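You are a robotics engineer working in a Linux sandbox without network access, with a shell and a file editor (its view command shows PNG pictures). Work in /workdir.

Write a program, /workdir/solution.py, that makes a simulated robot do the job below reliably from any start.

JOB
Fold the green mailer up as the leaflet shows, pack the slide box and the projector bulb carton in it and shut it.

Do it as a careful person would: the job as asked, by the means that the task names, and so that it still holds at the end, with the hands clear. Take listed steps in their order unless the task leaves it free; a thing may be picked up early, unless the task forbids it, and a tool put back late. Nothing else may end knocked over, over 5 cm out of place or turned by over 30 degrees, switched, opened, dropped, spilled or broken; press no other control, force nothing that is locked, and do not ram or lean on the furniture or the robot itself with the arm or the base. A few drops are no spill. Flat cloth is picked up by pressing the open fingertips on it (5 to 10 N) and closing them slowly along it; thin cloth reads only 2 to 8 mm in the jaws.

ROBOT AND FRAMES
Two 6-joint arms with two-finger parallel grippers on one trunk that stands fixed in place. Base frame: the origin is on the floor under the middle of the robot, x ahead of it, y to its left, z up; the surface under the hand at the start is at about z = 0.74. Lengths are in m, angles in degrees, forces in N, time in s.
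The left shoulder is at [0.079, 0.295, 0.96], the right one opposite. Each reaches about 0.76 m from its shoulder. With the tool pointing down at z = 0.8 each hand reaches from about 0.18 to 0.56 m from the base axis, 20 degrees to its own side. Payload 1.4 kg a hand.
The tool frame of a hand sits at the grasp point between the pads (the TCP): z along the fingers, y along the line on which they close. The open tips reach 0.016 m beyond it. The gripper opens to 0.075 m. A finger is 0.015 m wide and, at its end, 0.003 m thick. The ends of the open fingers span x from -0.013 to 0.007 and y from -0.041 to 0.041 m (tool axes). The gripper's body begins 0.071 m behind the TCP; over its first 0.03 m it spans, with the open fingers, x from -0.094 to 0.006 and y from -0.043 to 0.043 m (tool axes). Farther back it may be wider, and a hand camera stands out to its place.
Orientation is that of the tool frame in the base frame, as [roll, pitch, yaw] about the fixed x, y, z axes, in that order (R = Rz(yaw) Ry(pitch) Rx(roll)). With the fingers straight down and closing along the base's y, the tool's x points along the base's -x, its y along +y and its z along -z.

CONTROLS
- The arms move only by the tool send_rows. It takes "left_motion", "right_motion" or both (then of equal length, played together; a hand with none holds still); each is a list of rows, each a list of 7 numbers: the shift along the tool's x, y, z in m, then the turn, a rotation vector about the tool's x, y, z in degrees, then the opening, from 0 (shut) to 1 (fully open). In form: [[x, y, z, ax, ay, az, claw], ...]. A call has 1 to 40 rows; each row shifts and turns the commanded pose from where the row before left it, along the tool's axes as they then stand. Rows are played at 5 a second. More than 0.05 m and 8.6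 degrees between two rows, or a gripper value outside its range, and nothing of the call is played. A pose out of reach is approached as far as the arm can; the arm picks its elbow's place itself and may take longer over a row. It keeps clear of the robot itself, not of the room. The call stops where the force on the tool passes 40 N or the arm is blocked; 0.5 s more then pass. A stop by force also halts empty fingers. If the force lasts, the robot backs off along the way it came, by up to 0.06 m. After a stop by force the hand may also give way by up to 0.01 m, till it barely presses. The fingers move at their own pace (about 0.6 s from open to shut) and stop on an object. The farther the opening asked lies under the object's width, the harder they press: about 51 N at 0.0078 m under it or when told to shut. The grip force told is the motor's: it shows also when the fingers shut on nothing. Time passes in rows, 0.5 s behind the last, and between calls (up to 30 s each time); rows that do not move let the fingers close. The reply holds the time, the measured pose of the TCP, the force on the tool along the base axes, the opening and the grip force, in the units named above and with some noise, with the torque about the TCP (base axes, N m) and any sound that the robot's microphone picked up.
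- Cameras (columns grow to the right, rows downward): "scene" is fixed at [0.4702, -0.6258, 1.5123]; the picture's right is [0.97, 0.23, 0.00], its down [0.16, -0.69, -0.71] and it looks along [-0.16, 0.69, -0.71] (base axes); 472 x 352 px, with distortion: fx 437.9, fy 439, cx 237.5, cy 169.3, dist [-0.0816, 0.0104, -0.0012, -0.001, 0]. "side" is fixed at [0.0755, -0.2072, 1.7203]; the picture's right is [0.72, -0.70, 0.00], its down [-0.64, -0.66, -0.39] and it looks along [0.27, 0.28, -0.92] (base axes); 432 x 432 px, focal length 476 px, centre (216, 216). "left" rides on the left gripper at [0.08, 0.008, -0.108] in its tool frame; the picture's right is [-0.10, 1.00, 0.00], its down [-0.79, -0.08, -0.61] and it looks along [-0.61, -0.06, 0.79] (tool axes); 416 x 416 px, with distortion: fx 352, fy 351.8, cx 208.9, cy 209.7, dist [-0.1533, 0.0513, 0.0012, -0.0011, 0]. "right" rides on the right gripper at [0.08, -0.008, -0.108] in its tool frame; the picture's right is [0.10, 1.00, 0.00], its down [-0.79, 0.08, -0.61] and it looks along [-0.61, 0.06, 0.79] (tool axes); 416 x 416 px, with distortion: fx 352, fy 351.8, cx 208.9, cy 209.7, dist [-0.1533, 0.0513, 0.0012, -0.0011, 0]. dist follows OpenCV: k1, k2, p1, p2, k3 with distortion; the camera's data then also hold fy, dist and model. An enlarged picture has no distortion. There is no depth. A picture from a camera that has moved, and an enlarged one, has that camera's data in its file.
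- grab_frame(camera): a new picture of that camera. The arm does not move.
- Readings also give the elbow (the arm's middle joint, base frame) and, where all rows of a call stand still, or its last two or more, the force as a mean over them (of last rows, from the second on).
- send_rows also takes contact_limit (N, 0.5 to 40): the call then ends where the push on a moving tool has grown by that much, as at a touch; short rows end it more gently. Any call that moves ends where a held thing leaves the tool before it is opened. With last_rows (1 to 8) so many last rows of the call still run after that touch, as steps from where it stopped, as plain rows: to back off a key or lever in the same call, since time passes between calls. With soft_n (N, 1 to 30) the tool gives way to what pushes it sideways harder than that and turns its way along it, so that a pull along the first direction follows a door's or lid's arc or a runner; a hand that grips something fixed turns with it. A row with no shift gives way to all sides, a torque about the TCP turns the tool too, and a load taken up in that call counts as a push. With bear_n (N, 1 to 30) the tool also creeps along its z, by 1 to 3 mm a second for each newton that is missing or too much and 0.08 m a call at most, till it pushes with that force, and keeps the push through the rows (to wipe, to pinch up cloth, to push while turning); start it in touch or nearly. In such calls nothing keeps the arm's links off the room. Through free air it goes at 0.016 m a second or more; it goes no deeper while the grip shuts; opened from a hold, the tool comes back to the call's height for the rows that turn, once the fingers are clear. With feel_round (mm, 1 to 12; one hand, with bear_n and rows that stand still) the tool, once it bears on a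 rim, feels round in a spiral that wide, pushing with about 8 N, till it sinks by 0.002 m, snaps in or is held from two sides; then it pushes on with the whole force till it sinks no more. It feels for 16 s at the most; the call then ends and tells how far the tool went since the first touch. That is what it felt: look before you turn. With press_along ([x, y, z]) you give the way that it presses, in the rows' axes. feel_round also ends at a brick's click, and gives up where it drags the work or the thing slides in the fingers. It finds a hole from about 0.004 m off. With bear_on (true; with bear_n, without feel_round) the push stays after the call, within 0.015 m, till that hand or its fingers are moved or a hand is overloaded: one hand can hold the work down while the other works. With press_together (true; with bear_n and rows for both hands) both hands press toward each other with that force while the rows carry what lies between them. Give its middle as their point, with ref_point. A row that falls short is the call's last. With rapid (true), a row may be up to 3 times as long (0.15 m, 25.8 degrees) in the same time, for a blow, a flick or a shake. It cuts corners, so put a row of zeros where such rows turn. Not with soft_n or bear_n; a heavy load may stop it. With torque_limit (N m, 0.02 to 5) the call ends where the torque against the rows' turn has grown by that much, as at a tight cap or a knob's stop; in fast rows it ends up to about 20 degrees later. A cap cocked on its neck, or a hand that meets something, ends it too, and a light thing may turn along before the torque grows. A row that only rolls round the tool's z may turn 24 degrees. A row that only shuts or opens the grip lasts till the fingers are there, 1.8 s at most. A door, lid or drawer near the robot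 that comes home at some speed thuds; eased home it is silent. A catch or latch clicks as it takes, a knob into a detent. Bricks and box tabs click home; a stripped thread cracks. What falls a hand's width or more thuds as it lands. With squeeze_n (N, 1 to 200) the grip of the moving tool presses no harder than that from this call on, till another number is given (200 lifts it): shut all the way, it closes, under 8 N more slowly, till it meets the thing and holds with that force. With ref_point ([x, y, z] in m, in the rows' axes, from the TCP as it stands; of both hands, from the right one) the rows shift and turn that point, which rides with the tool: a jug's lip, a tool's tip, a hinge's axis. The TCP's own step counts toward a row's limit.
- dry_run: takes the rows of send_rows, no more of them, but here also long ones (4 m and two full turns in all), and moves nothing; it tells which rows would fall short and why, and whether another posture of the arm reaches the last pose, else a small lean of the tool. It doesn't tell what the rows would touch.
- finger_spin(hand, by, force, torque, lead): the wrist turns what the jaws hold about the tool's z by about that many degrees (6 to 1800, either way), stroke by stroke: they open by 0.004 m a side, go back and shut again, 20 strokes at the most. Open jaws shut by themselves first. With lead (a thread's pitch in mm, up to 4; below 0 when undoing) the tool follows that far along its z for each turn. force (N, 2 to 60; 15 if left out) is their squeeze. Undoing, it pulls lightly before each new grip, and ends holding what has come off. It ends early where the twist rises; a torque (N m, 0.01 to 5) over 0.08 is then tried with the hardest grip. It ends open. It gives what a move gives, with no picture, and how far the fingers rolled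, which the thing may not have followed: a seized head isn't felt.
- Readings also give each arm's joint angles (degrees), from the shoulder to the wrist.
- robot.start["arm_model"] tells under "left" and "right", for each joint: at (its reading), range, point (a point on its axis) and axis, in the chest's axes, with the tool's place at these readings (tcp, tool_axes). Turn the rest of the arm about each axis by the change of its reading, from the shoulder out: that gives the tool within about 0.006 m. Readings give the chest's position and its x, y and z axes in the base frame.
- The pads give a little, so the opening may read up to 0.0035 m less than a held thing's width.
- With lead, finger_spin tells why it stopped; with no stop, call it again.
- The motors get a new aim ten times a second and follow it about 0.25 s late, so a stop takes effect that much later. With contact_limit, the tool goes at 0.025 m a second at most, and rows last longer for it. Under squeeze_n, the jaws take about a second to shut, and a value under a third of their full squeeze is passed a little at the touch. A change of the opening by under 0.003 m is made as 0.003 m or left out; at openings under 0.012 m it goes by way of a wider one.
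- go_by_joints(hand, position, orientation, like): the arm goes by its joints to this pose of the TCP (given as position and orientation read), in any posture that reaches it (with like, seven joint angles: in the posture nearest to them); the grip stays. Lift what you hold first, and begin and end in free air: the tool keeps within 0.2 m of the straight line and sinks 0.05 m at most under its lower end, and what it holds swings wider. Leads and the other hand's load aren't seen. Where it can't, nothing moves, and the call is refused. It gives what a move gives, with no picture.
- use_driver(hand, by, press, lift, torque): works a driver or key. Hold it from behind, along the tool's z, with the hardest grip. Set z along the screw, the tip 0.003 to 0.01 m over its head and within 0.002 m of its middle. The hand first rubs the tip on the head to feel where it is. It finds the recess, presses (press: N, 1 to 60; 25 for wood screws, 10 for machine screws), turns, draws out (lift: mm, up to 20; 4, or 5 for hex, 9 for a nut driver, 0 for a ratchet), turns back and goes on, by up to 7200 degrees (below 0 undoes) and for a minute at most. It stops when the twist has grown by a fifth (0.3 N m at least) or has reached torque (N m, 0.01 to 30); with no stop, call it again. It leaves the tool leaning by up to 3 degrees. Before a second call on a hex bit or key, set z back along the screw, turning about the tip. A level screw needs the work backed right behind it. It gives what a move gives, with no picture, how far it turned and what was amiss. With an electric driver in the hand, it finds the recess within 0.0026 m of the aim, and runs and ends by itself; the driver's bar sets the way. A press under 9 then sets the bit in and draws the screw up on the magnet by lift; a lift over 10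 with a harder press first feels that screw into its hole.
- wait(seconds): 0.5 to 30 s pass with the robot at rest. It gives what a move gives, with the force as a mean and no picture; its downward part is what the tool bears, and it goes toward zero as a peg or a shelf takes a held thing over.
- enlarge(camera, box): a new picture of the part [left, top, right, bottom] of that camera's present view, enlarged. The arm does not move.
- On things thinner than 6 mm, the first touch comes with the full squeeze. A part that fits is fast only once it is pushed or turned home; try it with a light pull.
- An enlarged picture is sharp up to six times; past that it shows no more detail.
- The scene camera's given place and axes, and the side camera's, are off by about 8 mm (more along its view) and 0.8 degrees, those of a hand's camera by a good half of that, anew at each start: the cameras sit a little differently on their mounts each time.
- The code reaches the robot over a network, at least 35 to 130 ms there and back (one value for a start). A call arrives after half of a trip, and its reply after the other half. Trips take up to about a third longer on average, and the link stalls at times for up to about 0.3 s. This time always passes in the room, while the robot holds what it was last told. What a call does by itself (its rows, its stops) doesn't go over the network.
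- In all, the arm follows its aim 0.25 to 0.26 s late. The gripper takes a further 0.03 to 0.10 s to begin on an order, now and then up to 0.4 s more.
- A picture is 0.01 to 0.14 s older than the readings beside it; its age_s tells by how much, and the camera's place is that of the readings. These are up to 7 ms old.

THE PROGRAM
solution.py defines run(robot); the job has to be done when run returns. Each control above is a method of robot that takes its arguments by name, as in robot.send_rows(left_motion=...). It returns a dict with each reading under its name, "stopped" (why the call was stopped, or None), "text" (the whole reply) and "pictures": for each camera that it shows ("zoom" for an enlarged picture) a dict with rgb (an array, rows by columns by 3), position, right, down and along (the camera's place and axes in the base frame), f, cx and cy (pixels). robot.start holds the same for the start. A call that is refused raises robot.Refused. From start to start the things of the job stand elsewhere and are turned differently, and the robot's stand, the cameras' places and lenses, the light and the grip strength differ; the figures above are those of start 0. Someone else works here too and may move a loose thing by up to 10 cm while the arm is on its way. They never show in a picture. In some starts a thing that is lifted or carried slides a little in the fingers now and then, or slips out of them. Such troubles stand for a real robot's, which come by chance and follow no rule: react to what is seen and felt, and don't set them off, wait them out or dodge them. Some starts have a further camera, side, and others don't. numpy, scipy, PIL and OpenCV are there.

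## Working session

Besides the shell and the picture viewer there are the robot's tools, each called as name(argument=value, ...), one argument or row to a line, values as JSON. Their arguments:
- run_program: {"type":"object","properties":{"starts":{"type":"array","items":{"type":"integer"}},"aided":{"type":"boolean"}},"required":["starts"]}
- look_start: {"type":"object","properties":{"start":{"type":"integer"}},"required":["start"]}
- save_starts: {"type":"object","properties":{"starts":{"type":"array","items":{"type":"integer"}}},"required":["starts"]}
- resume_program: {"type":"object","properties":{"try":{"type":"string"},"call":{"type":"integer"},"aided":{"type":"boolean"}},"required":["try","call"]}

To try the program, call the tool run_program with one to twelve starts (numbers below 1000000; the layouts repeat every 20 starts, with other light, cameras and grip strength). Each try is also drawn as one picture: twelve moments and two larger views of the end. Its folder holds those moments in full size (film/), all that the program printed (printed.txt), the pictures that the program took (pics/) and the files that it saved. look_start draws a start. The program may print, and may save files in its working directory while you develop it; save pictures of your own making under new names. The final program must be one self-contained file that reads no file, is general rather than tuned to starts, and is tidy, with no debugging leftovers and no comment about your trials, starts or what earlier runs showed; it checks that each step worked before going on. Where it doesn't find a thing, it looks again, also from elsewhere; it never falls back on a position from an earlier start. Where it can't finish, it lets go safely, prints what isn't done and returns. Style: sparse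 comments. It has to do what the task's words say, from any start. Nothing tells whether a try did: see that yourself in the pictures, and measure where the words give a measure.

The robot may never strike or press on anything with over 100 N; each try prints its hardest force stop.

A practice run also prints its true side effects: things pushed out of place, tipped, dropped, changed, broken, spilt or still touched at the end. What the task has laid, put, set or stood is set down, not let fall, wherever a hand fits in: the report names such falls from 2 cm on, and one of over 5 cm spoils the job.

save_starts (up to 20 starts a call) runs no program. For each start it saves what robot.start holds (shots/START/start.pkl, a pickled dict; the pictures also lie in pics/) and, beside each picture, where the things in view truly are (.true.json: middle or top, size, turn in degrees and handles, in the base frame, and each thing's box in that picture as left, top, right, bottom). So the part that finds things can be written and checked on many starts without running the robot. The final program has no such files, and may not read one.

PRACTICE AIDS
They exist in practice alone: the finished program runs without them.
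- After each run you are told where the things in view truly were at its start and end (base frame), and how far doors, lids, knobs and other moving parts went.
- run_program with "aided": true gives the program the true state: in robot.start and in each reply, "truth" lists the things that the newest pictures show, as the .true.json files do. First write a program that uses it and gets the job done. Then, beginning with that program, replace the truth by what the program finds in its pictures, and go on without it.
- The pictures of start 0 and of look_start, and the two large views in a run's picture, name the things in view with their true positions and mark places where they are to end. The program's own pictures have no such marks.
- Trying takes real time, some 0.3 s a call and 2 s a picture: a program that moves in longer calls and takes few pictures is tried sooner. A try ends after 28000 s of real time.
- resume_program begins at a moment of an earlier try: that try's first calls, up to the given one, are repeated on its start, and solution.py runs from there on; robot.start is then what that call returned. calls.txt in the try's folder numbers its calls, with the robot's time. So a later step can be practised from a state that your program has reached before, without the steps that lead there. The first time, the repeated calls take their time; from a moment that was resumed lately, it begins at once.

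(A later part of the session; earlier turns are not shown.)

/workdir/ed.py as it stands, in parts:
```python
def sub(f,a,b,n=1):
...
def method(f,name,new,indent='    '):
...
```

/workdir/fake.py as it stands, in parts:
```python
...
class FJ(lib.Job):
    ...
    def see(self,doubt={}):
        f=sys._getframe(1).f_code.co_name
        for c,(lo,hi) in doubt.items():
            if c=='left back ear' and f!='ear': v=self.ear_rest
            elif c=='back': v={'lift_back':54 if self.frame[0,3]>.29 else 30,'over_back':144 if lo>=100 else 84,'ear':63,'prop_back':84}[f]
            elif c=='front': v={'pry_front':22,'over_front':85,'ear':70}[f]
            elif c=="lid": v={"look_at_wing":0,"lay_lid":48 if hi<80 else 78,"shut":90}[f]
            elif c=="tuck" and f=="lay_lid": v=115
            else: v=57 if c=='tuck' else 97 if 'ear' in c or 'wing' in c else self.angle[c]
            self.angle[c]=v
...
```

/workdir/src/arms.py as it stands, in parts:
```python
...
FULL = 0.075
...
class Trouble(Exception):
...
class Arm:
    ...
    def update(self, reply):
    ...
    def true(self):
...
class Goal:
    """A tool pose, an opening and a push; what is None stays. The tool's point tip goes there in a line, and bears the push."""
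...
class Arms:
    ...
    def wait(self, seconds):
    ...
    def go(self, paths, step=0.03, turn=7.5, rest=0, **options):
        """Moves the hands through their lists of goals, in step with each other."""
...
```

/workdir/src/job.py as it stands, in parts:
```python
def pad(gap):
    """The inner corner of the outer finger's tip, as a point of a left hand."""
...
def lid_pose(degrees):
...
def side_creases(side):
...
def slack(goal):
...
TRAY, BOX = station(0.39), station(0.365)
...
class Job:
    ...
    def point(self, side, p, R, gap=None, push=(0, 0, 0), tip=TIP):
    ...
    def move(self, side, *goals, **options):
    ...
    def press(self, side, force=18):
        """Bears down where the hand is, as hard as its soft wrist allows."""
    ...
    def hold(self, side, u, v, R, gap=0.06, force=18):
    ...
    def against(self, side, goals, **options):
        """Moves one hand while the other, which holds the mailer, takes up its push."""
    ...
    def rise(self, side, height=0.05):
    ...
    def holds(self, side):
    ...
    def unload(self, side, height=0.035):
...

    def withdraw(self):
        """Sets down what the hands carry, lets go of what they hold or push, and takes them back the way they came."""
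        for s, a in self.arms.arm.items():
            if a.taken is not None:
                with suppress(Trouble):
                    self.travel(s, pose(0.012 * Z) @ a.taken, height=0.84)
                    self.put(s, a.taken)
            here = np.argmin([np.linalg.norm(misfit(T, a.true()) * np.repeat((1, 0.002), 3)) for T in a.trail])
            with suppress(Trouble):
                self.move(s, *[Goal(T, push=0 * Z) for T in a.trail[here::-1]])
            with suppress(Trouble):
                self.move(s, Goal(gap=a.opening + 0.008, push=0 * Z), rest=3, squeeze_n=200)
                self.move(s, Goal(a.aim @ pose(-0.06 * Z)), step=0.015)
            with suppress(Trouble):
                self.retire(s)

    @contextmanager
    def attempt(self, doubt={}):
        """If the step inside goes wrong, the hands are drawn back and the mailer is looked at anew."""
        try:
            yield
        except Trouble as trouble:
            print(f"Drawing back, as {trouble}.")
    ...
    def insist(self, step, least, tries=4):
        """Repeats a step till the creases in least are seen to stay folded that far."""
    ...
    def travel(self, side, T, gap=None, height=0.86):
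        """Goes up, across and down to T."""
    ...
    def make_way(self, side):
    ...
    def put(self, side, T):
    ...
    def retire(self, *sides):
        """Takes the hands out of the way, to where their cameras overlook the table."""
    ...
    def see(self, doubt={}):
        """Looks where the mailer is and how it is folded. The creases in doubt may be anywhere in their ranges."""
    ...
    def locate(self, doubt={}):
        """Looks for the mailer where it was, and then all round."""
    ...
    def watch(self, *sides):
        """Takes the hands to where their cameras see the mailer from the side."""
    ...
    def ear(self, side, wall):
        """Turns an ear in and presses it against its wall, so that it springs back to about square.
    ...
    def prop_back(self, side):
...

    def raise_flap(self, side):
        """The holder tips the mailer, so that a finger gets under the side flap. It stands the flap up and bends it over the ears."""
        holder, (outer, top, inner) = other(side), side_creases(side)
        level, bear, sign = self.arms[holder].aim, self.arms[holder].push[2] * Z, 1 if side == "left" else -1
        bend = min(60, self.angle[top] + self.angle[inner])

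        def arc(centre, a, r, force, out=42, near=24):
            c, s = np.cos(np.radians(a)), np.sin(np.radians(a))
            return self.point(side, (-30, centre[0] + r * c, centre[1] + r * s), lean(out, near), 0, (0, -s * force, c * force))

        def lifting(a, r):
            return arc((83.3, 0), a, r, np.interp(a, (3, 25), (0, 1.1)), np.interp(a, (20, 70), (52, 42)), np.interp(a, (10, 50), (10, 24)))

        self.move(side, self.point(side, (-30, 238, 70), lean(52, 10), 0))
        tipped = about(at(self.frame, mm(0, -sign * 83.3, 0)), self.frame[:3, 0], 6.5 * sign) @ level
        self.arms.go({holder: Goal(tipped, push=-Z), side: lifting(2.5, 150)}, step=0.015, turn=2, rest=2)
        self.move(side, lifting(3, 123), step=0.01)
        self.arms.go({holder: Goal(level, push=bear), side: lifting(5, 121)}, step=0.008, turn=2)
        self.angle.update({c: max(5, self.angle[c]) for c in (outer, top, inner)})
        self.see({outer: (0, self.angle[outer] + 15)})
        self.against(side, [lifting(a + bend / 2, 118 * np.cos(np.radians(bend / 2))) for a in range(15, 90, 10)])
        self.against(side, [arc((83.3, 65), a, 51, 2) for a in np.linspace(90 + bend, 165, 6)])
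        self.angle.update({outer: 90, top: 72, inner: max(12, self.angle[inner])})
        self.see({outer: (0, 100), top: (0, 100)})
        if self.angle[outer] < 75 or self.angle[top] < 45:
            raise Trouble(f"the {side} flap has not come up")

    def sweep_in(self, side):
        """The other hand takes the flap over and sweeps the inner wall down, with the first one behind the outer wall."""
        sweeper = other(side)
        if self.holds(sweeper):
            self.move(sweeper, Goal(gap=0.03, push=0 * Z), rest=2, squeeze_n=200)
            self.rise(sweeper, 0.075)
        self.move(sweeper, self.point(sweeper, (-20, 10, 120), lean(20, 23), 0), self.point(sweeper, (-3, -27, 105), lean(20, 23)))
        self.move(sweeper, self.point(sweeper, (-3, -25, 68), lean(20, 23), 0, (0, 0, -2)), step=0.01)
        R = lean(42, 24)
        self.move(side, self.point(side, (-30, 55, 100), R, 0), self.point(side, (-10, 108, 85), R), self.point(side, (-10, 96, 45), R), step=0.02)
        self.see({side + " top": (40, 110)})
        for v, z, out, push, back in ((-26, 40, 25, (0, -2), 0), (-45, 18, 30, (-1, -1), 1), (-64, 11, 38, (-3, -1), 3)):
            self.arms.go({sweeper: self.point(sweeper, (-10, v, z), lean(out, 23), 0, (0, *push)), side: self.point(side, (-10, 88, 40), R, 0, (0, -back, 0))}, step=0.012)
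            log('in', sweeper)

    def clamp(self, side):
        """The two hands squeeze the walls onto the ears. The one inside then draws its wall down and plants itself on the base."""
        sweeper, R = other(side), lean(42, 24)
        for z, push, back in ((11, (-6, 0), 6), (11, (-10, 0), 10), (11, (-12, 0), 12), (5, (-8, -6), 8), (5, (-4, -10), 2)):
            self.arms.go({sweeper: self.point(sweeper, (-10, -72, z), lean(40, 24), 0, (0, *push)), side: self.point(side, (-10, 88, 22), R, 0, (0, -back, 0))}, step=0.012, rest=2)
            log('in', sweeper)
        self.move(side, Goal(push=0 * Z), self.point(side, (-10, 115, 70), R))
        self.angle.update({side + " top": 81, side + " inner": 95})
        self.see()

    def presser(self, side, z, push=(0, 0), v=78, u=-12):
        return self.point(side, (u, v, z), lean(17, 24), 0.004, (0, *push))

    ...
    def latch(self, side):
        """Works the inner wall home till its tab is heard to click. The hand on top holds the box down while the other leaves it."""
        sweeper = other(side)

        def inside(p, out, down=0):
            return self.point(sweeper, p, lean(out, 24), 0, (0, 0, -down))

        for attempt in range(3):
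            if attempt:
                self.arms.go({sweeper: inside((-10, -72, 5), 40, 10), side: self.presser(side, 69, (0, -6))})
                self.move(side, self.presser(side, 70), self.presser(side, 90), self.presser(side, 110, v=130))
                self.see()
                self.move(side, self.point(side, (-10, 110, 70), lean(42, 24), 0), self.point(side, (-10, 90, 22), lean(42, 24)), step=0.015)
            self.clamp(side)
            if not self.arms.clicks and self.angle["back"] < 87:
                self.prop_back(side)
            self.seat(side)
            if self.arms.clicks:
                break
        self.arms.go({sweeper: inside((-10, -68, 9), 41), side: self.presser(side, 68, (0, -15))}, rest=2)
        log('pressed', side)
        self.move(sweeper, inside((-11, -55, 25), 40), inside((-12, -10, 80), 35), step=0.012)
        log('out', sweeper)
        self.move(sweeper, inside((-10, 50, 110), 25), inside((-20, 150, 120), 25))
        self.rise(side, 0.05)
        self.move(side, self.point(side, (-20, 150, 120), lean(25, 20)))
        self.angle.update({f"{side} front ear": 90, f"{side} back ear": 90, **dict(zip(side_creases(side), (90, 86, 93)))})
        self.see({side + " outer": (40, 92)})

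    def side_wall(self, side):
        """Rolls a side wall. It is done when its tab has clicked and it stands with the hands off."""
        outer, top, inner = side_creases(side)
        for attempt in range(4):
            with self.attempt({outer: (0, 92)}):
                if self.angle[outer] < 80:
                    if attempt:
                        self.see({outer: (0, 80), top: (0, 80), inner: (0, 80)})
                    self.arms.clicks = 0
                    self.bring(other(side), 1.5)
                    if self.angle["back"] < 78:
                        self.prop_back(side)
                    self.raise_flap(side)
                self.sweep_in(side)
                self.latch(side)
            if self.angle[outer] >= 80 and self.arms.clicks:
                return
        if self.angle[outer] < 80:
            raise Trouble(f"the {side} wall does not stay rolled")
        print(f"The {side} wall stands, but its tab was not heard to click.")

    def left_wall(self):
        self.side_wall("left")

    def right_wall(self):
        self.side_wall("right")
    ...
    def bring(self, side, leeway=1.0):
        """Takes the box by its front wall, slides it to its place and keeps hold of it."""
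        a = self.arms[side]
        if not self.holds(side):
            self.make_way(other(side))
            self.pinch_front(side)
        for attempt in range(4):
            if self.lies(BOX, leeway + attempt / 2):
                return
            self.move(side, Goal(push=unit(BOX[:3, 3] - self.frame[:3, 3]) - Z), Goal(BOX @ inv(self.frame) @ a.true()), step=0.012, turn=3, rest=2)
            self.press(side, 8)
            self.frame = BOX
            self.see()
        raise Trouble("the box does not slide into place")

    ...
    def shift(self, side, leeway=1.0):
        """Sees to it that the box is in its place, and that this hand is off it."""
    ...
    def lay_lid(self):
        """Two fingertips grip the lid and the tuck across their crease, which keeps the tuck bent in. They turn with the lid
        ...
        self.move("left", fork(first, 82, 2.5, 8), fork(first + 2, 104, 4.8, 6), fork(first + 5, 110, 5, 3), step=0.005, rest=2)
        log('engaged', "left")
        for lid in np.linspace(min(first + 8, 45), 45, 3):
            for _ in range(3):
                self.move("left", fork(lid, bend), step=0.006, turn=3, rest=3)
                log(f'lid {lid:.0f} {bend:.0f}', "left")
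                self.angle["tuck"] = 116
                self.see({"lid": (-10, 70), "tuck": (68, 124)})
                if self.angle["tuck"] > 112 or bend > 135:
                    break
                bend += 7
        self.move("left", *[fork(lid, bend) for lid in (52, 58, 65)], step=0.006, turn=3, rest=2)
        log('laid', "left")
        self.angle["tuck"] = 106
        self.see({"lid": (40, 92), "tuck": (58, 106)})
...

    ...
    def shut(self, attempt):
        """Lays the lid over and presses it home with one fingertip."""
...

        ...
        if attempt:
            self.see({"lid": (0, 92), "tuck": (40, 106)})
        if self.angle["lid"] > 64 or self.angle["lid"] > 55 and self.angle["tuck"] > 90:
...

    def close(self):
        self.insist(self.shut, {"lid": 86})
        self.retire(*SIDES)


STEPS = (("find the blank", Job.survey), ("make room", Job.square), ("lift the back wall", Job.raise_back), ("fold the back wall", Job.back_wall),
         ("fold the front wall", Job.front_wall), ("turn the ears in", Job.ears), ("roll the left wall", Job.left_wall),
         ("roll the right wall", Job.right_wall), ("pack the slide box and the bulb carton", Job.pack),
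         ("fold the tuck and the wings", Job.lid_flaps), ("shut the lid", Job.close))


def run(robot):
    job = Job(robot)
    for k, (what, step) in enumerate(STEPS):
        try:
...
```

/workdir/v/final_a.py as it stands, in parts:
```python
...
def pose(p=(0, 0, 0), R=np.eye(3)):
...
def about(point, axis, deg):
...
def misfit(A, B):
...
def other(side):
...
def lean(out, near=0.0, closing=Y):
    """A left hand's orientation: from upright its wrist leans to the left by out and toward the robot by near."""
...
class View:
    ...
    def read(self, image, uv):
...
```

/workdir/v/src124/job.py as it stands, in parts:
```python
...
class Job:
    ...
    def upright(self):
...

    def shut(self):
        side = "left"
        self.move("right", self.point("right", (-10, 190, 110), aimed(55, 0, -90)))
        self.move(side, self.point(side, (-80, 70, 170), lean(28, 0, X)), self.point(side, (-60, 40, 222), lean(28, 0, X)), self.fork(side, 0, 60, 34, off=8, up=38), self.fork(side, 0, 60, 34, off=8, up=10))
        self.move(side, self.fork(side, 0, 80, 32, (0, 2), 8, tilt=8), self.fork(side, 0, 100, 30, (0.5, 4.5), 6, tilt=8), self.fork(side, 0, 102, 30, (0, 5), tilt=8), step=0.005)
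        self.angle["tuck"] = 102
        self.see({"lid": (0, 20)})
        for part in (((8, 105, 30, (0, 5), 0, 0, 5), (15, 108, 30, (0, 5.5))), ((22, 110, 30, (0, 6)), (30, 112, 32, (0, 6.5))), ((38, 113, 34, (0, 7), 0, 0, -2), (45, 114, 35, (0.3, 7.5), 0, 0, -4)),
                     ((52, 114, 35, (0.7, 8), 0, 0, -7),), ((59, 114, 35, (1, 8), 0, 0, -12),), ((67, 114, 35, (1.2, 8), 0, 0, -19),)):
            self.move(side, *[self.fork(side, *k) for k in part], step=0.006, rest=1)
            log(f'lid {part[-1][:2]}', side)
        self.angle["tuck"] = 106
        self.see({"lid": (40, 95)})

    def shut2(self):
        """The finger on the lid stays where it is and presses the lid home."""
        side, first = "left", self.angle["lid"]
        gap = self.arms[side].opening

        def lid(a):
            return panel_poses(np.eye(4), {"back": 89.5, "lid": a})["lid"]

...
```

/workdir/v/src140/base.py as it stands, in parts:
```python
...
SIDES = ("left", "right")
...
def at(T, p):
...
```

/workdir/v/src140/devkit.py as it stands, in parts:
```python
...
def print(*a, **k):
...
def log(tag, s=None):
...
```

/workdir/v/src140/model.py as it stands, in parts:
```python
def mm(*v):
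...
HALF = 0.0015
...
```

```bash
cd /workdir; cp -r src v/src142; cat > e5.py <<'E'
from ed import *
method('job','withdraw','''
    def withdraw(self):
        """Sets down what the hands carry, and takes them back the way they came. One that pinches the mailer lets go last."""
        def pinches(a):
            return a.gap == 0 and a.opening > 0.0012

        for a in sorted(self.arms.arm.values(), key=pinches):
            s = a.side
            if a.taken is not None:
                with suppress(Trouble):
                    self.travel(s, pose(0.012 * Z) @ a.taken, height=0.84)
                    self.put(s, a.taken)
            if not pinches(a):
                here = np.argmin([np.linalg.norm(misfit(T, a.true()) * np.repeat((1, 0.002), 3)) for T in a.trail])
                with suppress(Trouble):
                    self.move(s, *[Goal(T, push=0 * Z) for T in a.trail[here::-1]])
            with suppress(Trouble):
                self.move(s, Goal(gap=a.opening + 0.008, push=0 * Z), rest=3, squeeze_n=200)
                self.move(s, Goal(a.aim @ pose(-0.06 * Z)), step=0.015)
            with suppress(Trouble):
                self.retire(s)
''')
method('job','ears','''
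    def turn_ears(self, side):
        """The other hand stands in the box, where its fingers also keep the walls from passing upright."""
        holder, R = other(side), lean(15, 0, X)

        def step(attempt):
            if not self.holds(holder):
                self.shift(holder, 2)
                self.make_way(side)
                self.rise(holder, max(0, 0.84 - self.arms[holder].aim[2, 3]))
                self.move(holder, self.point(holder, (-5, 120, 100), R, 0.05), self.point(holder, (0, 45, 90), R))
                self.hold(holder, 0, 45, R, FULL)
                self.see()
            self.ear(side, wall)

        for wall in ("back", "front"):
            self.insist(step, {f"{side} {wall} ear": 80}, 3)
        self.unload(holder, 0.09)

    def ears(self):
        self.unload("right", 0.09)
        for side in SIDES[::-1]:
            self.turn_ears(side)
''')
method('job','raise_flap','''
    def raise_flap(self, side):
        """A finger stands the side flap up and bends it over the ears. To let it under a flat flap, the holder tips the mailer.
        A flap that is creased already is pushed up by its outer wall."""
        holder, (outer, top, inner) = other(side), side_creases(side)
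        level, bear, sign = self.arms[holder].aim, self.arms[holder].push[2] * Z, 1 if side == "left" else -1
        bend = self.angle[top] + self.angle[inner]

        def arc(centre, a, r, force, out=42, near=24):
            c, s = np.cos(np.radians(a)), np.sin(np.radians(a))
            return self.point(side, (-30, centre[0] + r * c, centre[1] + r * s), lean(out, near), 0, (0, -s * force, c * force))

        def lifting(a, r):
            return arc((83.3, 0), a, r, np.interp(a, (3, 25), (0, 130 / r)), np.interp(a, (20, 70), (52, 42)), np.interp(a, (10, 50), (10, 24)))

        self.move(side, self.point(side, (-30, 238, 70), lean(52, 10), 0))
        if bend < 22:
            tipped = about(at(self.frame, mm(0, -sign * 83.3, 0)), self.frame[:3, 0], 6.5 * sign) @ level
            self.arms.go({holder: Goal(tipped, push=-Z), side: lifting(2.5, 150)}, step=0.015, turn=2, rest=2)
            self.move(side, lifting(3, 123), step=0.01)
            self.arms.go({holder: Goal(level, push=bear), side: lifting(5, 121)}, step=0.008, turn=2)
            self.angle.update({c: max(5, self.angle[c]) for c in (outer, top, inner)})
            self.see({outer: (0, self.angle[outer] + 15)})
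            self.against(side, [lifting(a + bend / 2, 118) for a in range(15, 90, 10)])
        else:
            self.move(side, lifting(3, 130), slack(lifting(8, 62)), step=0.015)
            self.against(side, [lifting(a, 55) for a in range(20, 91, 10)] + [arc((83.3, 65), 90 + bend / 2, 4, 2.5)], step=0.01)
        self.against(side, [arc((83.3, 65), a, 51, 2) for a in np.linspace(90 + bend, max(165, 105 + bend), 6)])
        self.angle.update({outer: 90, top: 72, inner: 12})
        self.see({outer: (0, 100), top: (0, 130)})
        if self.angle[outer] < 70 or self.angle[top] < 45:
            raise Trouble(f"the {side} flap has not come up")
''')
method('job','sweep_in','''
    def sweep_in(self, side):
        """The other hand takes the flap over and sweeps the inner wall down, with the first one behind the outer wall."""
        sweeper, (outer, top, inner) = other(side), side_creases(side)
        v = -27 - 65 * np.cos(np.radians(self.angle[outer]))
        z = 68 - 48 * np.sin(np.radians(np.clip(self.angle[outer] + self.angle[top] + self.angle[inner] - 180, 0, 40)))
        if self.holds(sweeper):
            self.move(sweeper, Goal(gap=0.03, push=0 * Z), rest=2, squeeze_n=200)
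            self.rise(sweeper, 0.075)
        self.move(sweeper, self.point(sweeper, (-20, 10, 120), lean(20, 23), 0), self.point(sweeper, (-3, -27, 105), lean(20, 23)))
        self.move(sweeper, self.point(sweeper, (-3, v, z), lean(20, 23), 0, (0, 0, -2)), step=0.01)
        R = lean(42, 24)
        self.move(side, self.point(side, (-30, 55, 100), R, 0), self.point(side, (-10, 108, 85), R), self.point(side, (-10, 96, 45), R), step=0.02)
        self.see({top: (40, 130)})
        for v, z, out, push, back in ((-38, 44, 25, (-1, -2), 0), (-50, 23, 30, (-1.5, -1), 1), (-64, 11, 38, (-3, -1), 3)):
            self.arms.go({sweeper: self.point(sweeper, (-10, v, z), lean(out, 23), 0, (0, *push)), side: self.point(side, (-10, 88, 40), R, 0, (0, -back, 0))}, step=0.012)
            log('in', sweeper)
''')
sub('job','''        self.angle.update({side + " top": 81, side + " inner": 95})
        self.see()
''','''        self.angle.update({side + " top": 81, side + " inner": 95})
        self.see({side + " outer": (40, 92)})
        if self.angle[side + " outer"] < 75:
            raise Trouble(f"the {side} flap has sprung back")
''')
sub('job','''side: self.presser(side, 68, (0, -15))}, rest=2)''','''side: self.presser(side, 68, (-3.5, -14), 77)}, rest=2)''')
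sub('job','''        self.move(sweeper, inside((-11, -55, 25), 40), inside((-12, -10, 80), 35), step=0.012)''','''        self.move(sweeper, inside((-13, -55, 25), 40), inside((-18, -10, 80), 35), step=0.012)''')
sub('job','''inside((-10, 50, 110), 25), inside((-20, 150, 120), 25))''','''inside((-18, 50, 110), 25), inside((-20, 150, 120), 25))''')
sub('job','''        self.see({side + " outer": (40, 92)})

    def side_wall''','''        far_ears = [f"{sweeper} {wall} ear" for wall in ("back", "front") if self.angle[sweeper + " outer"] < 80]
        self.locate({side + " outer": (40, 92), **dict.fromkeys(far_ears, (30, 110))})

    def side_wall''')
method('job','side_wall','''
    def side_wall(self, side):
        """Rolls a side wall. It is done when its tab has clicked and it stands with the hands off."""
        outer, top, inner = side_creases(side)
        self.turn_ears(side)
        for attempt in range(4):
            with self.attempt({outer: (0, 92)}):
                if self.angle[outer] < 80:
                    if attempt:
                        self.watch(side)
                        self.angle[inner] = 5
                        self.see({outer: (0, 80), top: (0, 120)})
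                    self.arms.clicks = 0
                    self.bring(other(side), 1.5)
                    if self.angle["back"] < 78:
                        self.prop_back(side)
                    self.raise_flap(side)
                self.sweep_in(side)
                self.latch(side)
            if self.angle[outer] >= 80 and self.arms.clicks:
                return
        if self.angle[outer] < 80:
            raise Trouble(f"the {side} wall does not stay rolled")
        print(f"The {side} wall stands, but its tab was not heard to click.")
''')
method('job','reopen','')
sub('job','if self.angle["tuck"] > 112 or bend > 135:','if self.angle["tuck"] > 112 or self.angle["lid"] > 52 or bend > 135:')
method('job','shut','''
    def shut(self):
        """Lays the lid over, unless the tuck is behind the front wall already, and presses it home with one fingertip."""
        def thumb(a, force, gap=FULL, up=0):
            return self.point("left", 1000 * at(lid_pose(a), (*spot, -HALF)) + up * Z, lean(12, 0, X), gap, -force * Z, pad(gap))

        if self.angle["lid"] > 64 or self.angle["lid"] > 55 and self.angle["tuck"] > 90:
            spot = mm(171, 8)
            self.travel("left", thumb(self.angle["lid"], 0, up=15).T, FULL, 0.88)
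        else:
            spot = self.lay_lid()
            if self.angle["tuck"] < 88:
                raise Trouble("the tuck may have missed the box")
            self.move("left", thumb(self.angle["lid"], 6, self.arms["left"].opening), thumb(self.angle["lid"] + 2, 6), step=0.006, turn=4, rest=2)
        self.see({"lid": (40, 92)})
        self.move("left", thumb(84, 6), thumb(91, 10), step=0.006, rest=2)
        self.angle["tuck"] = 90
        log('lid', "left")
        self.move("left", thumb(90, 0), step=0.001)
        self.rise("left", 0.06)
''')
method('job','close','''
    def close(self):
        """Only a lid with its tuck inside stays down when the hand has left it."""
        self.watch("right")
        for _ in range(4):
            with self.attempt({"lid": (0, 92)}):
                self.shut()
            self.watch(*SIDES)
            self.arms.wait(3)
            self.locate({"lid": (0, 92), "tuck": (40, 106)})
            if self.angle["lid"] > 86:
                return self.retire(*SIDES)
        raise Trouble("the lid does not stay shut")
''')
E
python3 e5.py; sed -i 's/"lid": (0, 92), "tuck"/"lid": (0, 92), "tuck"/' src/job.py; sed -i 's/"shut":90}/"shut":90,"locate":90}/' fake.py; python3 fake.py; python3 g10.py 0.39
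```

```text
2350
0.27 raise_back 359 spare 7 lean 0 plate 27
0.27 front_wall 175 spare 6 lean 0 plate 18
0.27 lid_flaps 355 spare 2 lean 3 plate 67
0.27 close 114 spare 3 lean 3 plate 60
2182
0.305 raise_back 191 spare 7 lean 0 plate 61
0.305 front_wall 175 spare 6 lean 0 plate 18
0.305 lid_flaps 355 spare 2 lean 3 plate 67
0.305 close 114 spare 3 lean 3 plate 60
[(0, 'survey'), (1, 'square'), (2, 'raise_back'), (3, 'back_wall'), (4, 'front_wall'), (5, 'ears'), (6, 'left_wall'), (7, 'right_wall'), (8, 'pack'), (9, 'lid_flaps'), (10, 'close')]
0.39
  front_wall over_front l leaf -156 j4 plate 18 m5 spare 6 lean 0
  lid_flaps pinch_lid r leaf -116 rail plate 136 rail spare 7 lean 0
  lid_flaps overfold l leaf -40 m5 plate 71 cam spare 2 lean 3
  lid_flaps overfold r leaf -41 j4 plate 71 cam spare 2 lean 3
  lid_flaps let_go r leaf -116 rail plate 191 m5 spare 7 lean 0
  close lay_lid l leaf -111 m5 plate 60 rail spare 3 lean 3
```

```bash
cd /workdir; cat > e5.py <<'E'
from ed import *
import re
old=open('v/src142/job.py').read()
m=re.search(r'^    def withdraw\(.*?(?=^    [^\s])',old,re.S|re.M)
method('job','withdraw',m[0])
sub('job','''            self.press(side, 8)
            self.frame = BOX
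''','''            self.press(side, 8)
            self.frame, a.trail = BOX, [a.aim]
''')
E
python3 e5.py; cat > exp.py <<'E'
INJ = {}
_raise = Job.raise_flap
def raise_flap(self, side):
    _raise(self, side)
    if INJ.get('done') == 'ears' and INJ['n'] != 286 and side == 'left' and not INJ.get(side):
        INJ[side] = 1
        raise Trouble('injected')
Job.raise_flap = raise_flap
_sweep = Job.sweep_in
def sweep_in(self, side):
    _sweep(self, side)
    if INJ.get('done') == 'ears' and INJ['n'] != 286 and side == 'right' and not INJ.get(side):
        INJ[side] = 1
        raise Trouble('injected')
Job.sweep_in = sweep_in
_right = Job.right_wall
def right_wall(self):
    if INJ.get('done') == 'ears' and INJ['n'] != 286:
        self.angle['right back ear'] = self.angle['right front ear'] = 70
    _right(self)
Job.right_wall = right_wall
_begin = begin
def begin(robot, cls):
    INJ['done'] = _begin(robot, cls)
    INJ['n'] = RB.n
    return INJ['done']
E
./b.sh right_wall; grep -h '==' runs/142_start205/log.txt runs/142_start217/log.txt | tr '\n' ' '
```

```text
== survey 62 t=81 == square 111 t=134 == raise_back 165 t=251 == back_wall 190 t=298 == front_wall 243 t=393 == ears 300 t=495 == left_wall 375 t=583 == right_wall 425 t=644 == pack 484 t=726 == lid_flaps 553 t=834 == close 589 t=884 == survey 62 t=78 == square 137 t=156 == raise_back 206 t=275 == back_wall 230 t=323 == front_wall 287 t=416 == ears 344 t=517 == left_wall 414 t=601 == right_wall 469 t=663 == pack 512 t=732 == lid_flaps 586 t=844 == close 630 t=897 
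```

resume_program(
  try="142_start216",
  call=286,
  aided=true,
)

```text
start 216: the program ran to its end; ended at 603 s after 127 calls; force stops 1, the hardest at 40 N; side effects: none; picture: runs/143_start216/film.png
truly, at the start (base frame, m): green mailer middle [0.414, -0.036, 0.741], turned -57.0 degrees; slide box middle [0.598, 0.247, 0.749], turned -161.0 degrees; green mailer inside top [0.417, -0.034, 0.743], turned -57.0 degrees; projector bulb carton middle [0.622, -0.124, 0.749], turned -128.0 degrees; worn impeller middle [0.37, 0.51, 0.753], turned -90.0 degrees; pump strainer middle [0.475, 0.7, 0.904], turned -90.0 degrees; pump housing middle [0.484, 0.692, 0.869], turned -90.0 degrees; pump gasket middle [0.475, 0.7, 0.841], turned -90.0 degrees; green mailer front wall middle [0.344, -0.082, 0.741], turned to 0.0 degrees (shut 90.0, open 0.0); green mailer right front ear middle [0.401, -0.168, 0.741], turned to -0.0 degrees (shut 90.0, open 0.0); pump motor middle [0.475, 0.7, 0.828], turned -90.0 degrees; green mailer left front ear middle [0.288, 0.004, 0.741], turned to -0.0 degrees (shut 90.0, open 0.0); green mailer right outer wall middle [0.477, -0.133, 0.741], turned to -0.0 degrees (shut 90.0, open 0.0); green mailer right wall top middle [0.497, -0.163, 0.741], turned to -0.0 degrees (shut 90.0, open 0.0); scrap tray middle [0.55, 0.465, 0.754], turned -90.0 degrees; green mailer left outer wall middle [0.35, 0.06, 0.741], turned to -0.0 degrees (shut 90.0, open 0.0)
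truly, at the end (base frame, m): green mailer middle [0.367, -0.004, 0.741], turned -88.0 degrees; slide box middle [0.458, 0.299, 0.749], turned -179.0 degrees; green mailer inside top [0.371, -0.004, 0.743], turned -88.0 degrees; projector bulb carton middle [0.442, -0.272, 0.749], turned -180.0 degrees; green mailer left lid wing middle [0.417, 0.093, 0.856], turned to -1.0 degrees (shut 90.0, open 0.0); green mailer right lid wing middle [0.423, -0.098, 0.856], turned to 0.1 degrees (shut 90.0, open 0.0); green mailer left wall top middle [0.364, 0.076, 0.807], turned to 81.3 degrees (shut 90.0, open 0.0); green mailer right wall top middle [0.37, -0.084, 0.807], turned to 82.3 degrees (shut 90.0, open 0.0); green mailer left outer wall middle [0.364, 0.079, 0.774], turned to 89.6 degrees (shut 90.0, open 0.0); green mailer left front ear middle [0.335, 0.075, 0.773], turned to 89.5 degrees (shut 90.0, open 0.0); green mailer right outer wall middle [0.37, -0.088, 0.774], turned to 89.6 degrees (shut 90.0, open 0.0); green mailer left inner wall middle [0.364, 0.072, 0.776], turned to 98.0 degrees (shut 90.0, open 0.0); green mailer right front ear middle [0.34, -0.085, 0.773], turned to 89.8 degrees (shut 90.0, open 0.0); green mailer right inner wall middle [0.369, -0.081, 0.776], turned to 97.0 degrees (shut 90.0, open 0.0); green mailer left back ear middle [0.393, 0.077, 0.773], turned to 89.5 degrees (shut 90.0, open 0.0); green mailer right back ear middle [0.399, -0.083, 0.773], turned to 89.8 degrees (shut 90.0, open 0.0)
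truly, parts that move: green mailer front wall turns from 90 (shut) to 0 (open) degrees: 0 at the start, -1.6 to 146.1 on the way, 89 at the end; green mailer right front ear turns from 90 (shut) to 0 (open) degrees: -0 at the start, -21.8 to 172 on the way, 89.8 at the end; green mailer left front ear turns from 90 (shut) to 0 (open) degrees: -0 at the start, -21.8 to 170.2 on the way, 89.5 at the end; green mailer right outer wall turns from 90 (shut) to 0 (open) degrees: -0 at the start, -1.9 to 90.4 on the way, 89.6 at the end; green mailer right wall top turns from 90 (shut) to 0 (open) degrees: -0 at the start, -1 to 98.1 on the way, 82.3 at the end; green mailer left outer wall turns from 90 (shut) to 0 (open) degrees: -0 at the start, -2.1 to 90.5 on the way, 89.6 at the end; green mailer left inner wall turns from 90 (shut) to 0 (open) degrees: -0 at the start, -0.2 to 110 on the way, 98 at the end; green mailer right inner wall turns from 90 (shut) to 0 (open) degrees: -0 at the start, -0.9 to 107.9 on the way, 97 at the end
```

resume_program(
  try="142_start205",
  call=300,
  aided=true,
)

```text
start 205: the program ran to its end; ended at 972 s after 345 calls; force stops 1, the hardest at 40 N; side effects: none; picture: runs/144_start205/film.png
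truly, at the start (base frame, m): green mailer middle [0.377, 0.095, 0.741], turned -79.0 degrees; slide box middle [0.543, 0.328, 0.749], turned -109.0 degrees; green mailer inside top [0.381, 0.096, 0.743], turned -79.0 degrees; projector bulb carton middle [0.558, -0.146, 0.749], turned 4.0 degrees; cartridge fuse middle [0.371, -0.43, 0.761], turned -90.0 degrees; cartridge fuse middle [0.419, -0.43, 0.761], turned -90.0 degrees; knurled panel nut middle [0.31, -0.459, 0.755], turned -90.0 degrees; knurled panel nut middle [0.31, -0.401, 0.755], turned -90.0 degrees; fuse parts board middle [0.4, -0.43, 0.752], turned -90.0 degrees; main plug middle [0.49, -0.43, 0.772], turned -90.0 degrees; worn impeller middle [0.32, 0.61, 0.753], turned -90.0 degrees; panel cover middle [0.308, -0.68, 0.751], turned -90.0 degrees; fuse panel middle [0.475, -0.68, 0.763], turned -90.0 degrees; green mailer left inner wall middle [0.342, 0.279, 0.741], turned to -0.0 degrees (shut 90.0, open 0.0); pump strainer middle [0.425, 0.8, 0.904], turned -90.0 degrees; scrap tray middle [0.5, 0.565, 0.754], turned -90.0 degrees
truly, at the end (base frame, m): green mailer middle [0.372, 0.069, 0.741], turned -97.0 degrees; slide box middle [0.543, 0.328, 0.749], turned -109.0 degrees; green mailer inside top [0.376, 0.068, 0.743], turned -97.0 degrees; projector bulb carton middle [0.457, -0.266, 0.749], turned 0.0 degrees; knurled panel nut middle [0.31, -0.401, 0.755], turned -90.0 degrees; knurled panel nut middle [0.31, -0.459, 0.755], turned -90.0 degrees; cartridge fuse middle [0.371, -0.43, 0.761], turned -90.0 degrees; cartridge fuse middle [0.419, -0.43, 0.761], turned -90.0 degrees; fuse parts board middle [0.4, -0.43, 0.752], turned -90.0 degrees; main plug middle [0.49, -0.43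, 0.772], turned -90.0 degrees; worn impeller middle [0.32, 0.61, 0.753], turned -90.0 degrees; green mailer left lid wing middle [0.438, 0.157, 0.856], turned to 0.7 degrees (shut 90.0, open 0.0); green mailer left wall top middle [0.382, 0.148, 0.807], turned to 79.6 degrees (shut 90.0, open 0.0); panel cover middle [0.308, -0.68, 0.751], turned -90.0 degrees; scrap tray middle [0.5, 0.565, 0.754], turned -90.0 degrees; green mailer left outer wall middle [0.383, 0.152, 0.774], turned to 89.6 degrees (shut 90.0, open 0.0)
truly, parts that move: green mailer left inner wall turns from 90 (shut) to 0 (open) degrees: -0 at the start, -0.2 to 109.1 on the way, 99.7 at the end; green mailer left wall top turns from 90 (shut) to 0 (open) degrees: -0 at the start, -0.3 to 90.4 on the way, 79.6 at the end; green mailer left outer wall turns from 90 (shut) to 0 (open) degrees: -0 at the start, -3.5 to 90.8 on the way, 89.6 at the end; green mailer left front ear turns from 90 (shut) to 0 (open) degrees: -0 at the start, -12.8 to 172 on the way, 89.5 at the end; green mailer back wall turns from 90 (shut) to 0 (open) degrees: -0 at the start, -0 to 95.5 on the way, 88.8 at the end; green mailer right back ear turns from 90 (shut) to 0 (open) degrees: 0 at the start, -14.5 to 172 on the way, 99.9 at the end; green mailer right outer wall turns from 90 (shut) to 0 (open) degrees: -0 at the start, -2.9 to 90.7 on the way, 50.6 at the end; green mailer front wall turns from 90 (shut) to 0 (open) degrees: 0 at the start, 0 to 142.7 on the way, 88.9 at the end
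```

resume_program(
  try="142_start217",
  call=287,
  aided=true,
)

```text
start 217: the program ran to its end; ended at 677 s after 191 calls; force stops 0; side effects: none; picture: runs/145_start217/film.png
truly, at the start (base frame, m): green mailer middle [0.283, 0.124, 0.741], turned -66.0 degrees; slide box middle [0.388, 0.392, 0.749], turned -74.0 degrees; green mailer inside top [0.286, 0.125, 0.743], turned -66.0 degrees; projector bulb carton middle [0.385, -0.162, 0.749], turned 47.0 degrees; green mailer right front ear middle [0.25, -0.004, 0.741], turned to -0.0 degrees (shut 90.0, open 0.0); green mailer left lid wing middle [0.395, 0.279, 0.741], turned to 0.0 degrees (shut 90.0, open 0.0); green mailer right wall top middle [0.345, -0.015, 0.741], turned to -0.0 degrees (shut 90.0, open 0.0); green mailer right inner wall middle [0.36, -0.047, 0.741], turned to -0.0 degrees (shut 90.0, open 0.0); green mailer right outer wall middle [0.331, 0.018, 0.741], turned to -0.0 degrees (shut 90.0, open 0.0); green mailer left back ear middle [0.316, 0.251, 0.741], turned to 0.0 degrees (shut 90.0, open 0.0); green mailer left wall top middle [0.22, 0.262, 0.741], turned to -0.0 degrees (shut 90.0, open 0.0); green mailer front wall middle [0.207, 0.089, 0.741], turned to 0.0 degrees (shut 90.0, open 0.0); green mailer left inner wall middle [0.206, 0.294, 0.741], turned to -0.0 degrees (shut 90.0, open 0.0); green mailer left outer wall middle [0.235, 0.229, 0.741], turned to -0.0 degrees (shut 90.0, open 0.0); green mailer lid middle [0.434, 0.192, 0.741], turned to -0.0 degrees (shut 90.0, open 0.0); green mailer right back ear middle [0.4, 0.064, 0.741], turned to 0.0 degrees (shut 90.0, open 0.0)
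truly, at the end (base frame, m): green mailer middle [0.391, 0.003, 0.741], turned -90.0 degrees; slide box middle [0.481, 0.298, 0.749], turned 0.0 degrees; green mailer inside top [0.395, 0.003, 0.743], turned -90.0 degrees; projector bulb carton middle [0.462, -0.273, 0.749], turned -1.0 degrees; green mailer right lid wing middle [0.445, -0.093, 0.856], turned to 0.1 degrees (shut 90.0, open 0.0); green mailer left lid wing middle [0.444, 0.099, 0.856], turned to 0.8 degrees (shut 90.0, open 0.0); green mailer left wall top middle [0.391, 0.083, 0.807], turned to 80.8 degrees (shut 90.0, open 0.0); green mailer right wall top middle [0.391, -0.077, 0.807], turned to 83.2 degrees (shut 90.0, open 0.0); green mailer left outer wall middle [0.391, 0.086, 0.774], turned to 89.6 degrees (shut 90.0, open 0.0); green mailer left front ear middle [0.362, 0.083, 0.773], turned to 89.5 degrees (shut 90.0, open 0.0); green mailer right outer wall middle [0.391, -0.081, 0.774], turned to 89.6 degrees (shut 90.0, open 0.0); green mailer left inner wall middle [0.391, 0.079, 0.776], turned to 98.5 degrees (shut 90.0, open 0.0); green mailer right front ear middle [0.362, -0.077, 0.773], turned to 90.0 degrees (shut 90.0, open 0.0); green mailer right inner wall middle [0.391, -0.074, 0.776], turned to 96.1 degrees (shut 90.0, open 0.0); green mailer left back ear middle [0.42, 0.083, 0.773], turned to 89.5 degrees (shut 90.0, open 0.0); green mailer right back ear middle [0.42, -0.077, 0.773], turned to 89.9 degrees (shut 90.0, open 0.0)
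truly, parts that move: green mailer right front ear turns from 90 (shut) to 0 (open) degrees: -0 at the start, -12.4 to 172 on the way, 90 at the end; green mailer left lid wing turns from 90 (shut) to 0 (open) degrees: 0 at the start, -5.4 to 1.1 on the way, 0.8 at the end; green mailer right wall top turns from 90 (shut) to 0 (open) degrees: -0 at the start, -0.7 to 98.4 on the way, 83.2 at the end; green mailer right inner wall turns from 90 (shut) to 0 (open) degrees: -0 at the start, -0.1 to 106.8 on the way, 96.1 at the end; green mailer right outer wall turns from 90 (shut) to 0 (open) degrees: -0 at the start, -4.5 to 90.5 on the way, 89.6 at the end; green mailer left back ear turns from 90 (shut) to 0 (open) degrees: 0 at the start, -21.6 to 172 on the way, 89.5 at the end; green mailer left wall top turns from 90 (shut) to 0 (open) degrees: -0 at the start, -0 to 95.1 on the way, 80.8 at the end; green mailer front wall turns from 90 (shut) to 0 (open) degrees: 0 at the start, 0 to 142.5 on the way, 89.1 at the end
```

```bash
cd /workdir; cut -c1-170 runs/143_start216/log.txt | grep -v '^drift'; echo; cut -c1-170 runs/144_start205/log.txt | grep -v '^drift'
```

```text
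resuming ears 286 0.0
pinched r [-66 -48 42] e [1 -5 -2] g2.6 
 @294 pinch_front [388 4] 1   fr=87
 @300 bring [370 -3] -0   
 @308 prop_back [370 -4] -0   ba=84
 @316 raise_flap [371 -5] 0   Lou=7 Lto=5 Lin=5
 @322 raise_flap [369 -5] 0   Lou=91 Lto=70 Lin=12
 @331 sweep_in [371 -6] -0   Lto=85/88
in r [-10 38 44] e [2 -5 -4] g0.0 
in r [-10 50 23] e [2 -2 -1] g0.0 
in r [-10 64 11] e [2 -3 -1] g0.0 
in r [-10 72 11] e [1 -3 1] g0.0 
in r [-10 72 11] e [1 2 3] g0.0 
in r [-10 72 11] e [1 2 2] g0.0 
in r [-10 72 5] e [1 1 2] g0.0 
in r [-10 72 5] e [4 1 3] g0.0 
 @344 clamp [371 -8] 1   Lfrea=96/90 Lbaea=95/89 Lou=90 Lto=81/77 Lin=95/103
 @351 prop_back [370 -9] 1   ba=89
pressed l [-12 77 68] e [-0 1 1] g4.0 
out r [-18 10 80] e [1 -5 -4] g0.0 
 @361 locate [371 -10] 1   Lou=89 Lto=86/81 Lin=93/98 Rfrea=97 Rbaea=94
== left_wall 362 t=544
pinched l [-52 48 44] e [1 3 -1] g2.9 
 @369 pinch_front [373 -12] 1   
 @376 raise_flap [373 -9] 2   Rou=2
 @382 raise_flap [373 -7] 2   Rou=91 Rto=71 Rin=12
 @390 sweep_in [374 -6] 2   Rto=84/87
in l [-10 -38 44] e [1 3 0] g0.0 
in l [-10 -50 23] e [2 2 1] g0.0 
in l [-10 -64 11] e [-1 1 1] g0.0 
in l [-10 -72 11] e [1 5 3] g0.0 
in l [-10 -72 11] e [-2 -6 7] g0.0 
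in l [-10 -72 11] e [-3 -6 7] g0.0 
in l [-10 -72 5] e [-4 -3 0] g0.0 
in l [-10 -72 5] e [-1 -4 1] g0.0 
 @402 clamp [372 -7] 2   Lto=86? Rfrea=97/90 Rbaea=94/90 Rou=90 Rto=81 Rin=95/98
pressed r [-12 -77 68] e [2 -4 1] g4.0 
out l [-18 -10 80] e [2 3 -1] g0.0 
 @412 locate [372 -5] 2   Lto=86/81 Rou=90
== right_wall 413 t=603

resuming ears 300 0.0
pinched r [-68 -48 41] e [2 -3 -1] g2.7 
 @308 pinch_front [389 -0] -0   fr=89
 @314 bring [368 -2] -0   
 @322 prop_back [367 -2] 0   ba=85
 @330 raise_flap [368 -2] -0   Lou=7 Lto=5 Lin=5
 @335 raise_flap [367 -2] -0   Lou=91 Lto=72 Lin=12
Drawing back, as injected.
 @345 locate [370 -3] -0   fr=85? Lou=48? Lto=72/37 Lin=12/2 Rfrea=100?
 @349 side_wall [368 -4] -0   Lou=48 Lto=35
pinched r [-55 -48 44] e [0 -2 -3] g2.7 
 @357 pinch_front [369 -1] -0   fr=89 Rfrea=100/97
 @365 raise_flap [368 -3] -0   Lou=91 Lto=78/81 Lin=12/9
 @374 sweep_in [369 -4] -0   fr=86 Lto=86
in r [-10 38 44] e [1 -3 -4] g0.0 
in r [-10 50 23] e [1 1 -1] g0.0 
in r [-10 64 11] e [-0 -4 -4] g0.0 
in r [-10 72 11] e [-1 -1 -1] g0.0 
in r [-10 72 11] e [-1 2 -2] g0.0 
in r [-10 72 11] e [-1 2 -2] g0.0 
in r [-10 72 5] e [-0 3 1] g0.0 
in r [-10 72 5] e [1 5 1] g0.0 
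 @386 clamp [371 -6] 0   Lfrea=98/89 Lbaea=96/89 Lou=90 Lto=81/77 Lin=95/103
 @393 prop_back [370 -5] 1   ba=89
seat 6 1 l [-12 78 69] e [-4 -2 0] g4.1 
pressed l [-12 77 68] e [-3 -3 2] g3.9 
out r [-18 10 80] e [3 -0 -2] g0.0 
 @405 locate [370 -5] 1   fr=89? Lou=90 Lto=86/81 Lin=93/99 Rfrea=97 Rbaea=97
== left_wall 406 t=638
 @415 step [371 -4] -3   fr=83 ba=78/82 li=-0/-5 Rfrea=70/97 Rbaea=70/97
ear r [47 -49 19] e [0 -5 -3] g0.0 
 @423 ear [371 -3] -3   ba=78/81 Rfrea=70/97 Rbaea=103
ear r [-47 -49 19] e [1 -4 -1] g0.0 
 @431 ear [371 -3] -3   fr=81 Rfrea=103
pinched l [-59 48 43] e [-4 -1 -1] g2.7 
 @440 pinch_front [369 13] -4   fr=89 ba=90 li=-0
 @446 bring [362 -2] -0   
 @454 raise_flap [362 -1] -0   Rou=6 Rto=5 Rin=5
 @459 raise_flap [363 1] -0   Rou=91 Rto=77 Rin=12
 @466 sweep_in [362 1] 0   Rto=86/88
in l [-10 -38 44] e [-4 1 0] g0.0 
in l [-10 -50 23] e [-4 -2 1] g0.0 
in l [-10 -64 11] e [-3 3 -2] g0.0 
Drawing back, as injected.
 @479 locate [368 31] -3   Lin=93? Rou=53? Rto=86?
 @483 side_wall [366 33] -3   Lto=86? Rfrea=103/92 Rbaea=103/92 Rou=52 Rto=77/55 Rin=5/30
pinched l [-53 48 44] e [-5 -0 1] g2.7 
 @491 pinch_front [364 28] -4   Lto=86/79 Lin=93/100 Rbaea=103? Rto=77/55 Rin=5/30
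 @496 bring [363 -3] -0   Rfrea=103? Rto=77/55 Rin=5/30
 @504 raise_flap [365 14] 2   Rfrea=103/98 Rbaea=103/98 Rou=91 Rto=71/55 Rin=12/29
 @511 sweep_in [359 34] -7 E[-1 -34 -0] s0.4 li=-0 Rou=91/52 Rto=130/75 Rin=12/42
in l [-10 -38 44] e [10 -19 22] g0.0 
in l [-10 -50 23] e [7 -22 16] g0.0 
in l [-10 -64 11] e [-2 -16 11] g0.0 
in l [-10 -72 11] e [2 -7 10] g0.0 
in l [-10 -72 11] e [2 -7 9] g0.0 
in l [-10 -72 11] e [2 -7 9] g0.0 
in l [-10 -72 5] e [5 -8 16] g0.0 
in l [-10 -72 5] e [7 -12 15] g0.0 
 @522 clamp [368 48] -1 E[-5 -60 18] s0.3 Lto=86? Rfrea=103/83 Rbaea=103/92 Rou=91/19 Rto=81/88 Rin=95/43
Drawing back, as the mailer is not where it should be.
 @532 locate [372 57] -22 E[1 -69 1] s0.3 Lto=86/79 Rfrea=103? Rbaea=103? Rou=92? Rto=81? Rin=95?
 @539 locate [386 96] -23 E[-1 -28 0] s0.4 Rou=68?
 @544 side_wall [396 124] -23   Lin=93? Rfrea=103/86 Rbaea=103/92 Rou=33 Rto=80/55 Rin=5/30
pinched l [-52 48 44] e [-3 -2 1] g2.7 
 @552 pinch_front [395 123] -23   Lin=93/100 Rfrea=103/86 Rto=80/55 Rin=5/30
 @557 bring [361 -6] -1   Rfrea=103/86 Rbaea=103? Rto=80/55 Rin=5/30
 @565 raise_flap [365 12] 2   Rfrea=103/98 Rbaea=103/98 Rou=91 Rto=71/54 Rin=12/29
 @572 sweep_in [372 31] -6 E[1 -15 1] s0.4 ba=76/89 Rou=91/49 Rto=52/55 Rin=12/30
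in l [-10 -38 44] e [-9 1 -5] g0.0 
in l [-10 -50 23] e [-6 -3 2] g0.0 
in l [-10 -64 11] e [-2 5 -0] g0.0 
in l [-10 -72 11] e [-4 -5 1] g0.0 
in l [-10 -72 11] e [-6 -6 1] g0.0 
in l [-10 -72 11] e [-6 -6 1] g0.0 
in l [-10 -72 5] e [-7 -4 2] g0.0 
in l [-10 -72 5] e [-4 -5 2] g0.0 
 @584 clamp [365 38] -0   Rfrea=103/88 Rou=54 Rto=81/41 Rin=95/23
Drawing back, as the right flap has sprung back.
 @594 locate [368 42] -2   Lin=93? Rfrea=103? Rbaea=103? Rou=46? Rto=81? Rin=95?
 @598 side_wall [366 42] -2   Lto=86? Rfrea=103/87 Rbaea=103/98 Rou=47 Rto=64/44 Rin=5/24
pinched l [-53 48 44] e [-3 -1 -2] g2.7 
 @605 pinch_front [363 40] -2   Lto=86/80 Lin=93/100 Rfrea=103/87 Rto=64/44 Rin=5/24
 @610 bring [363 -5] -1   Rfrea=103/87 Rbaea=103? Rto=64/44 Rin=5/24
 @618 raise_flap [365 9] 1   Rfrea=103/100 Rbaea=103/100 Rou=91 Rto=55/44
 @625 sweep_in [369 21] 6 E[8 -44 16] s0.1 Rou=91/51 Rto=40/43
Drawing back, as the mailer is not where it should be.
 @635 locate [370 64] -8   Lin=93? Rfrea=103? Rbaea=103? Rou=50? Rto=55? Rin=12?
TROUBLE the right wall does not stay rolled
```

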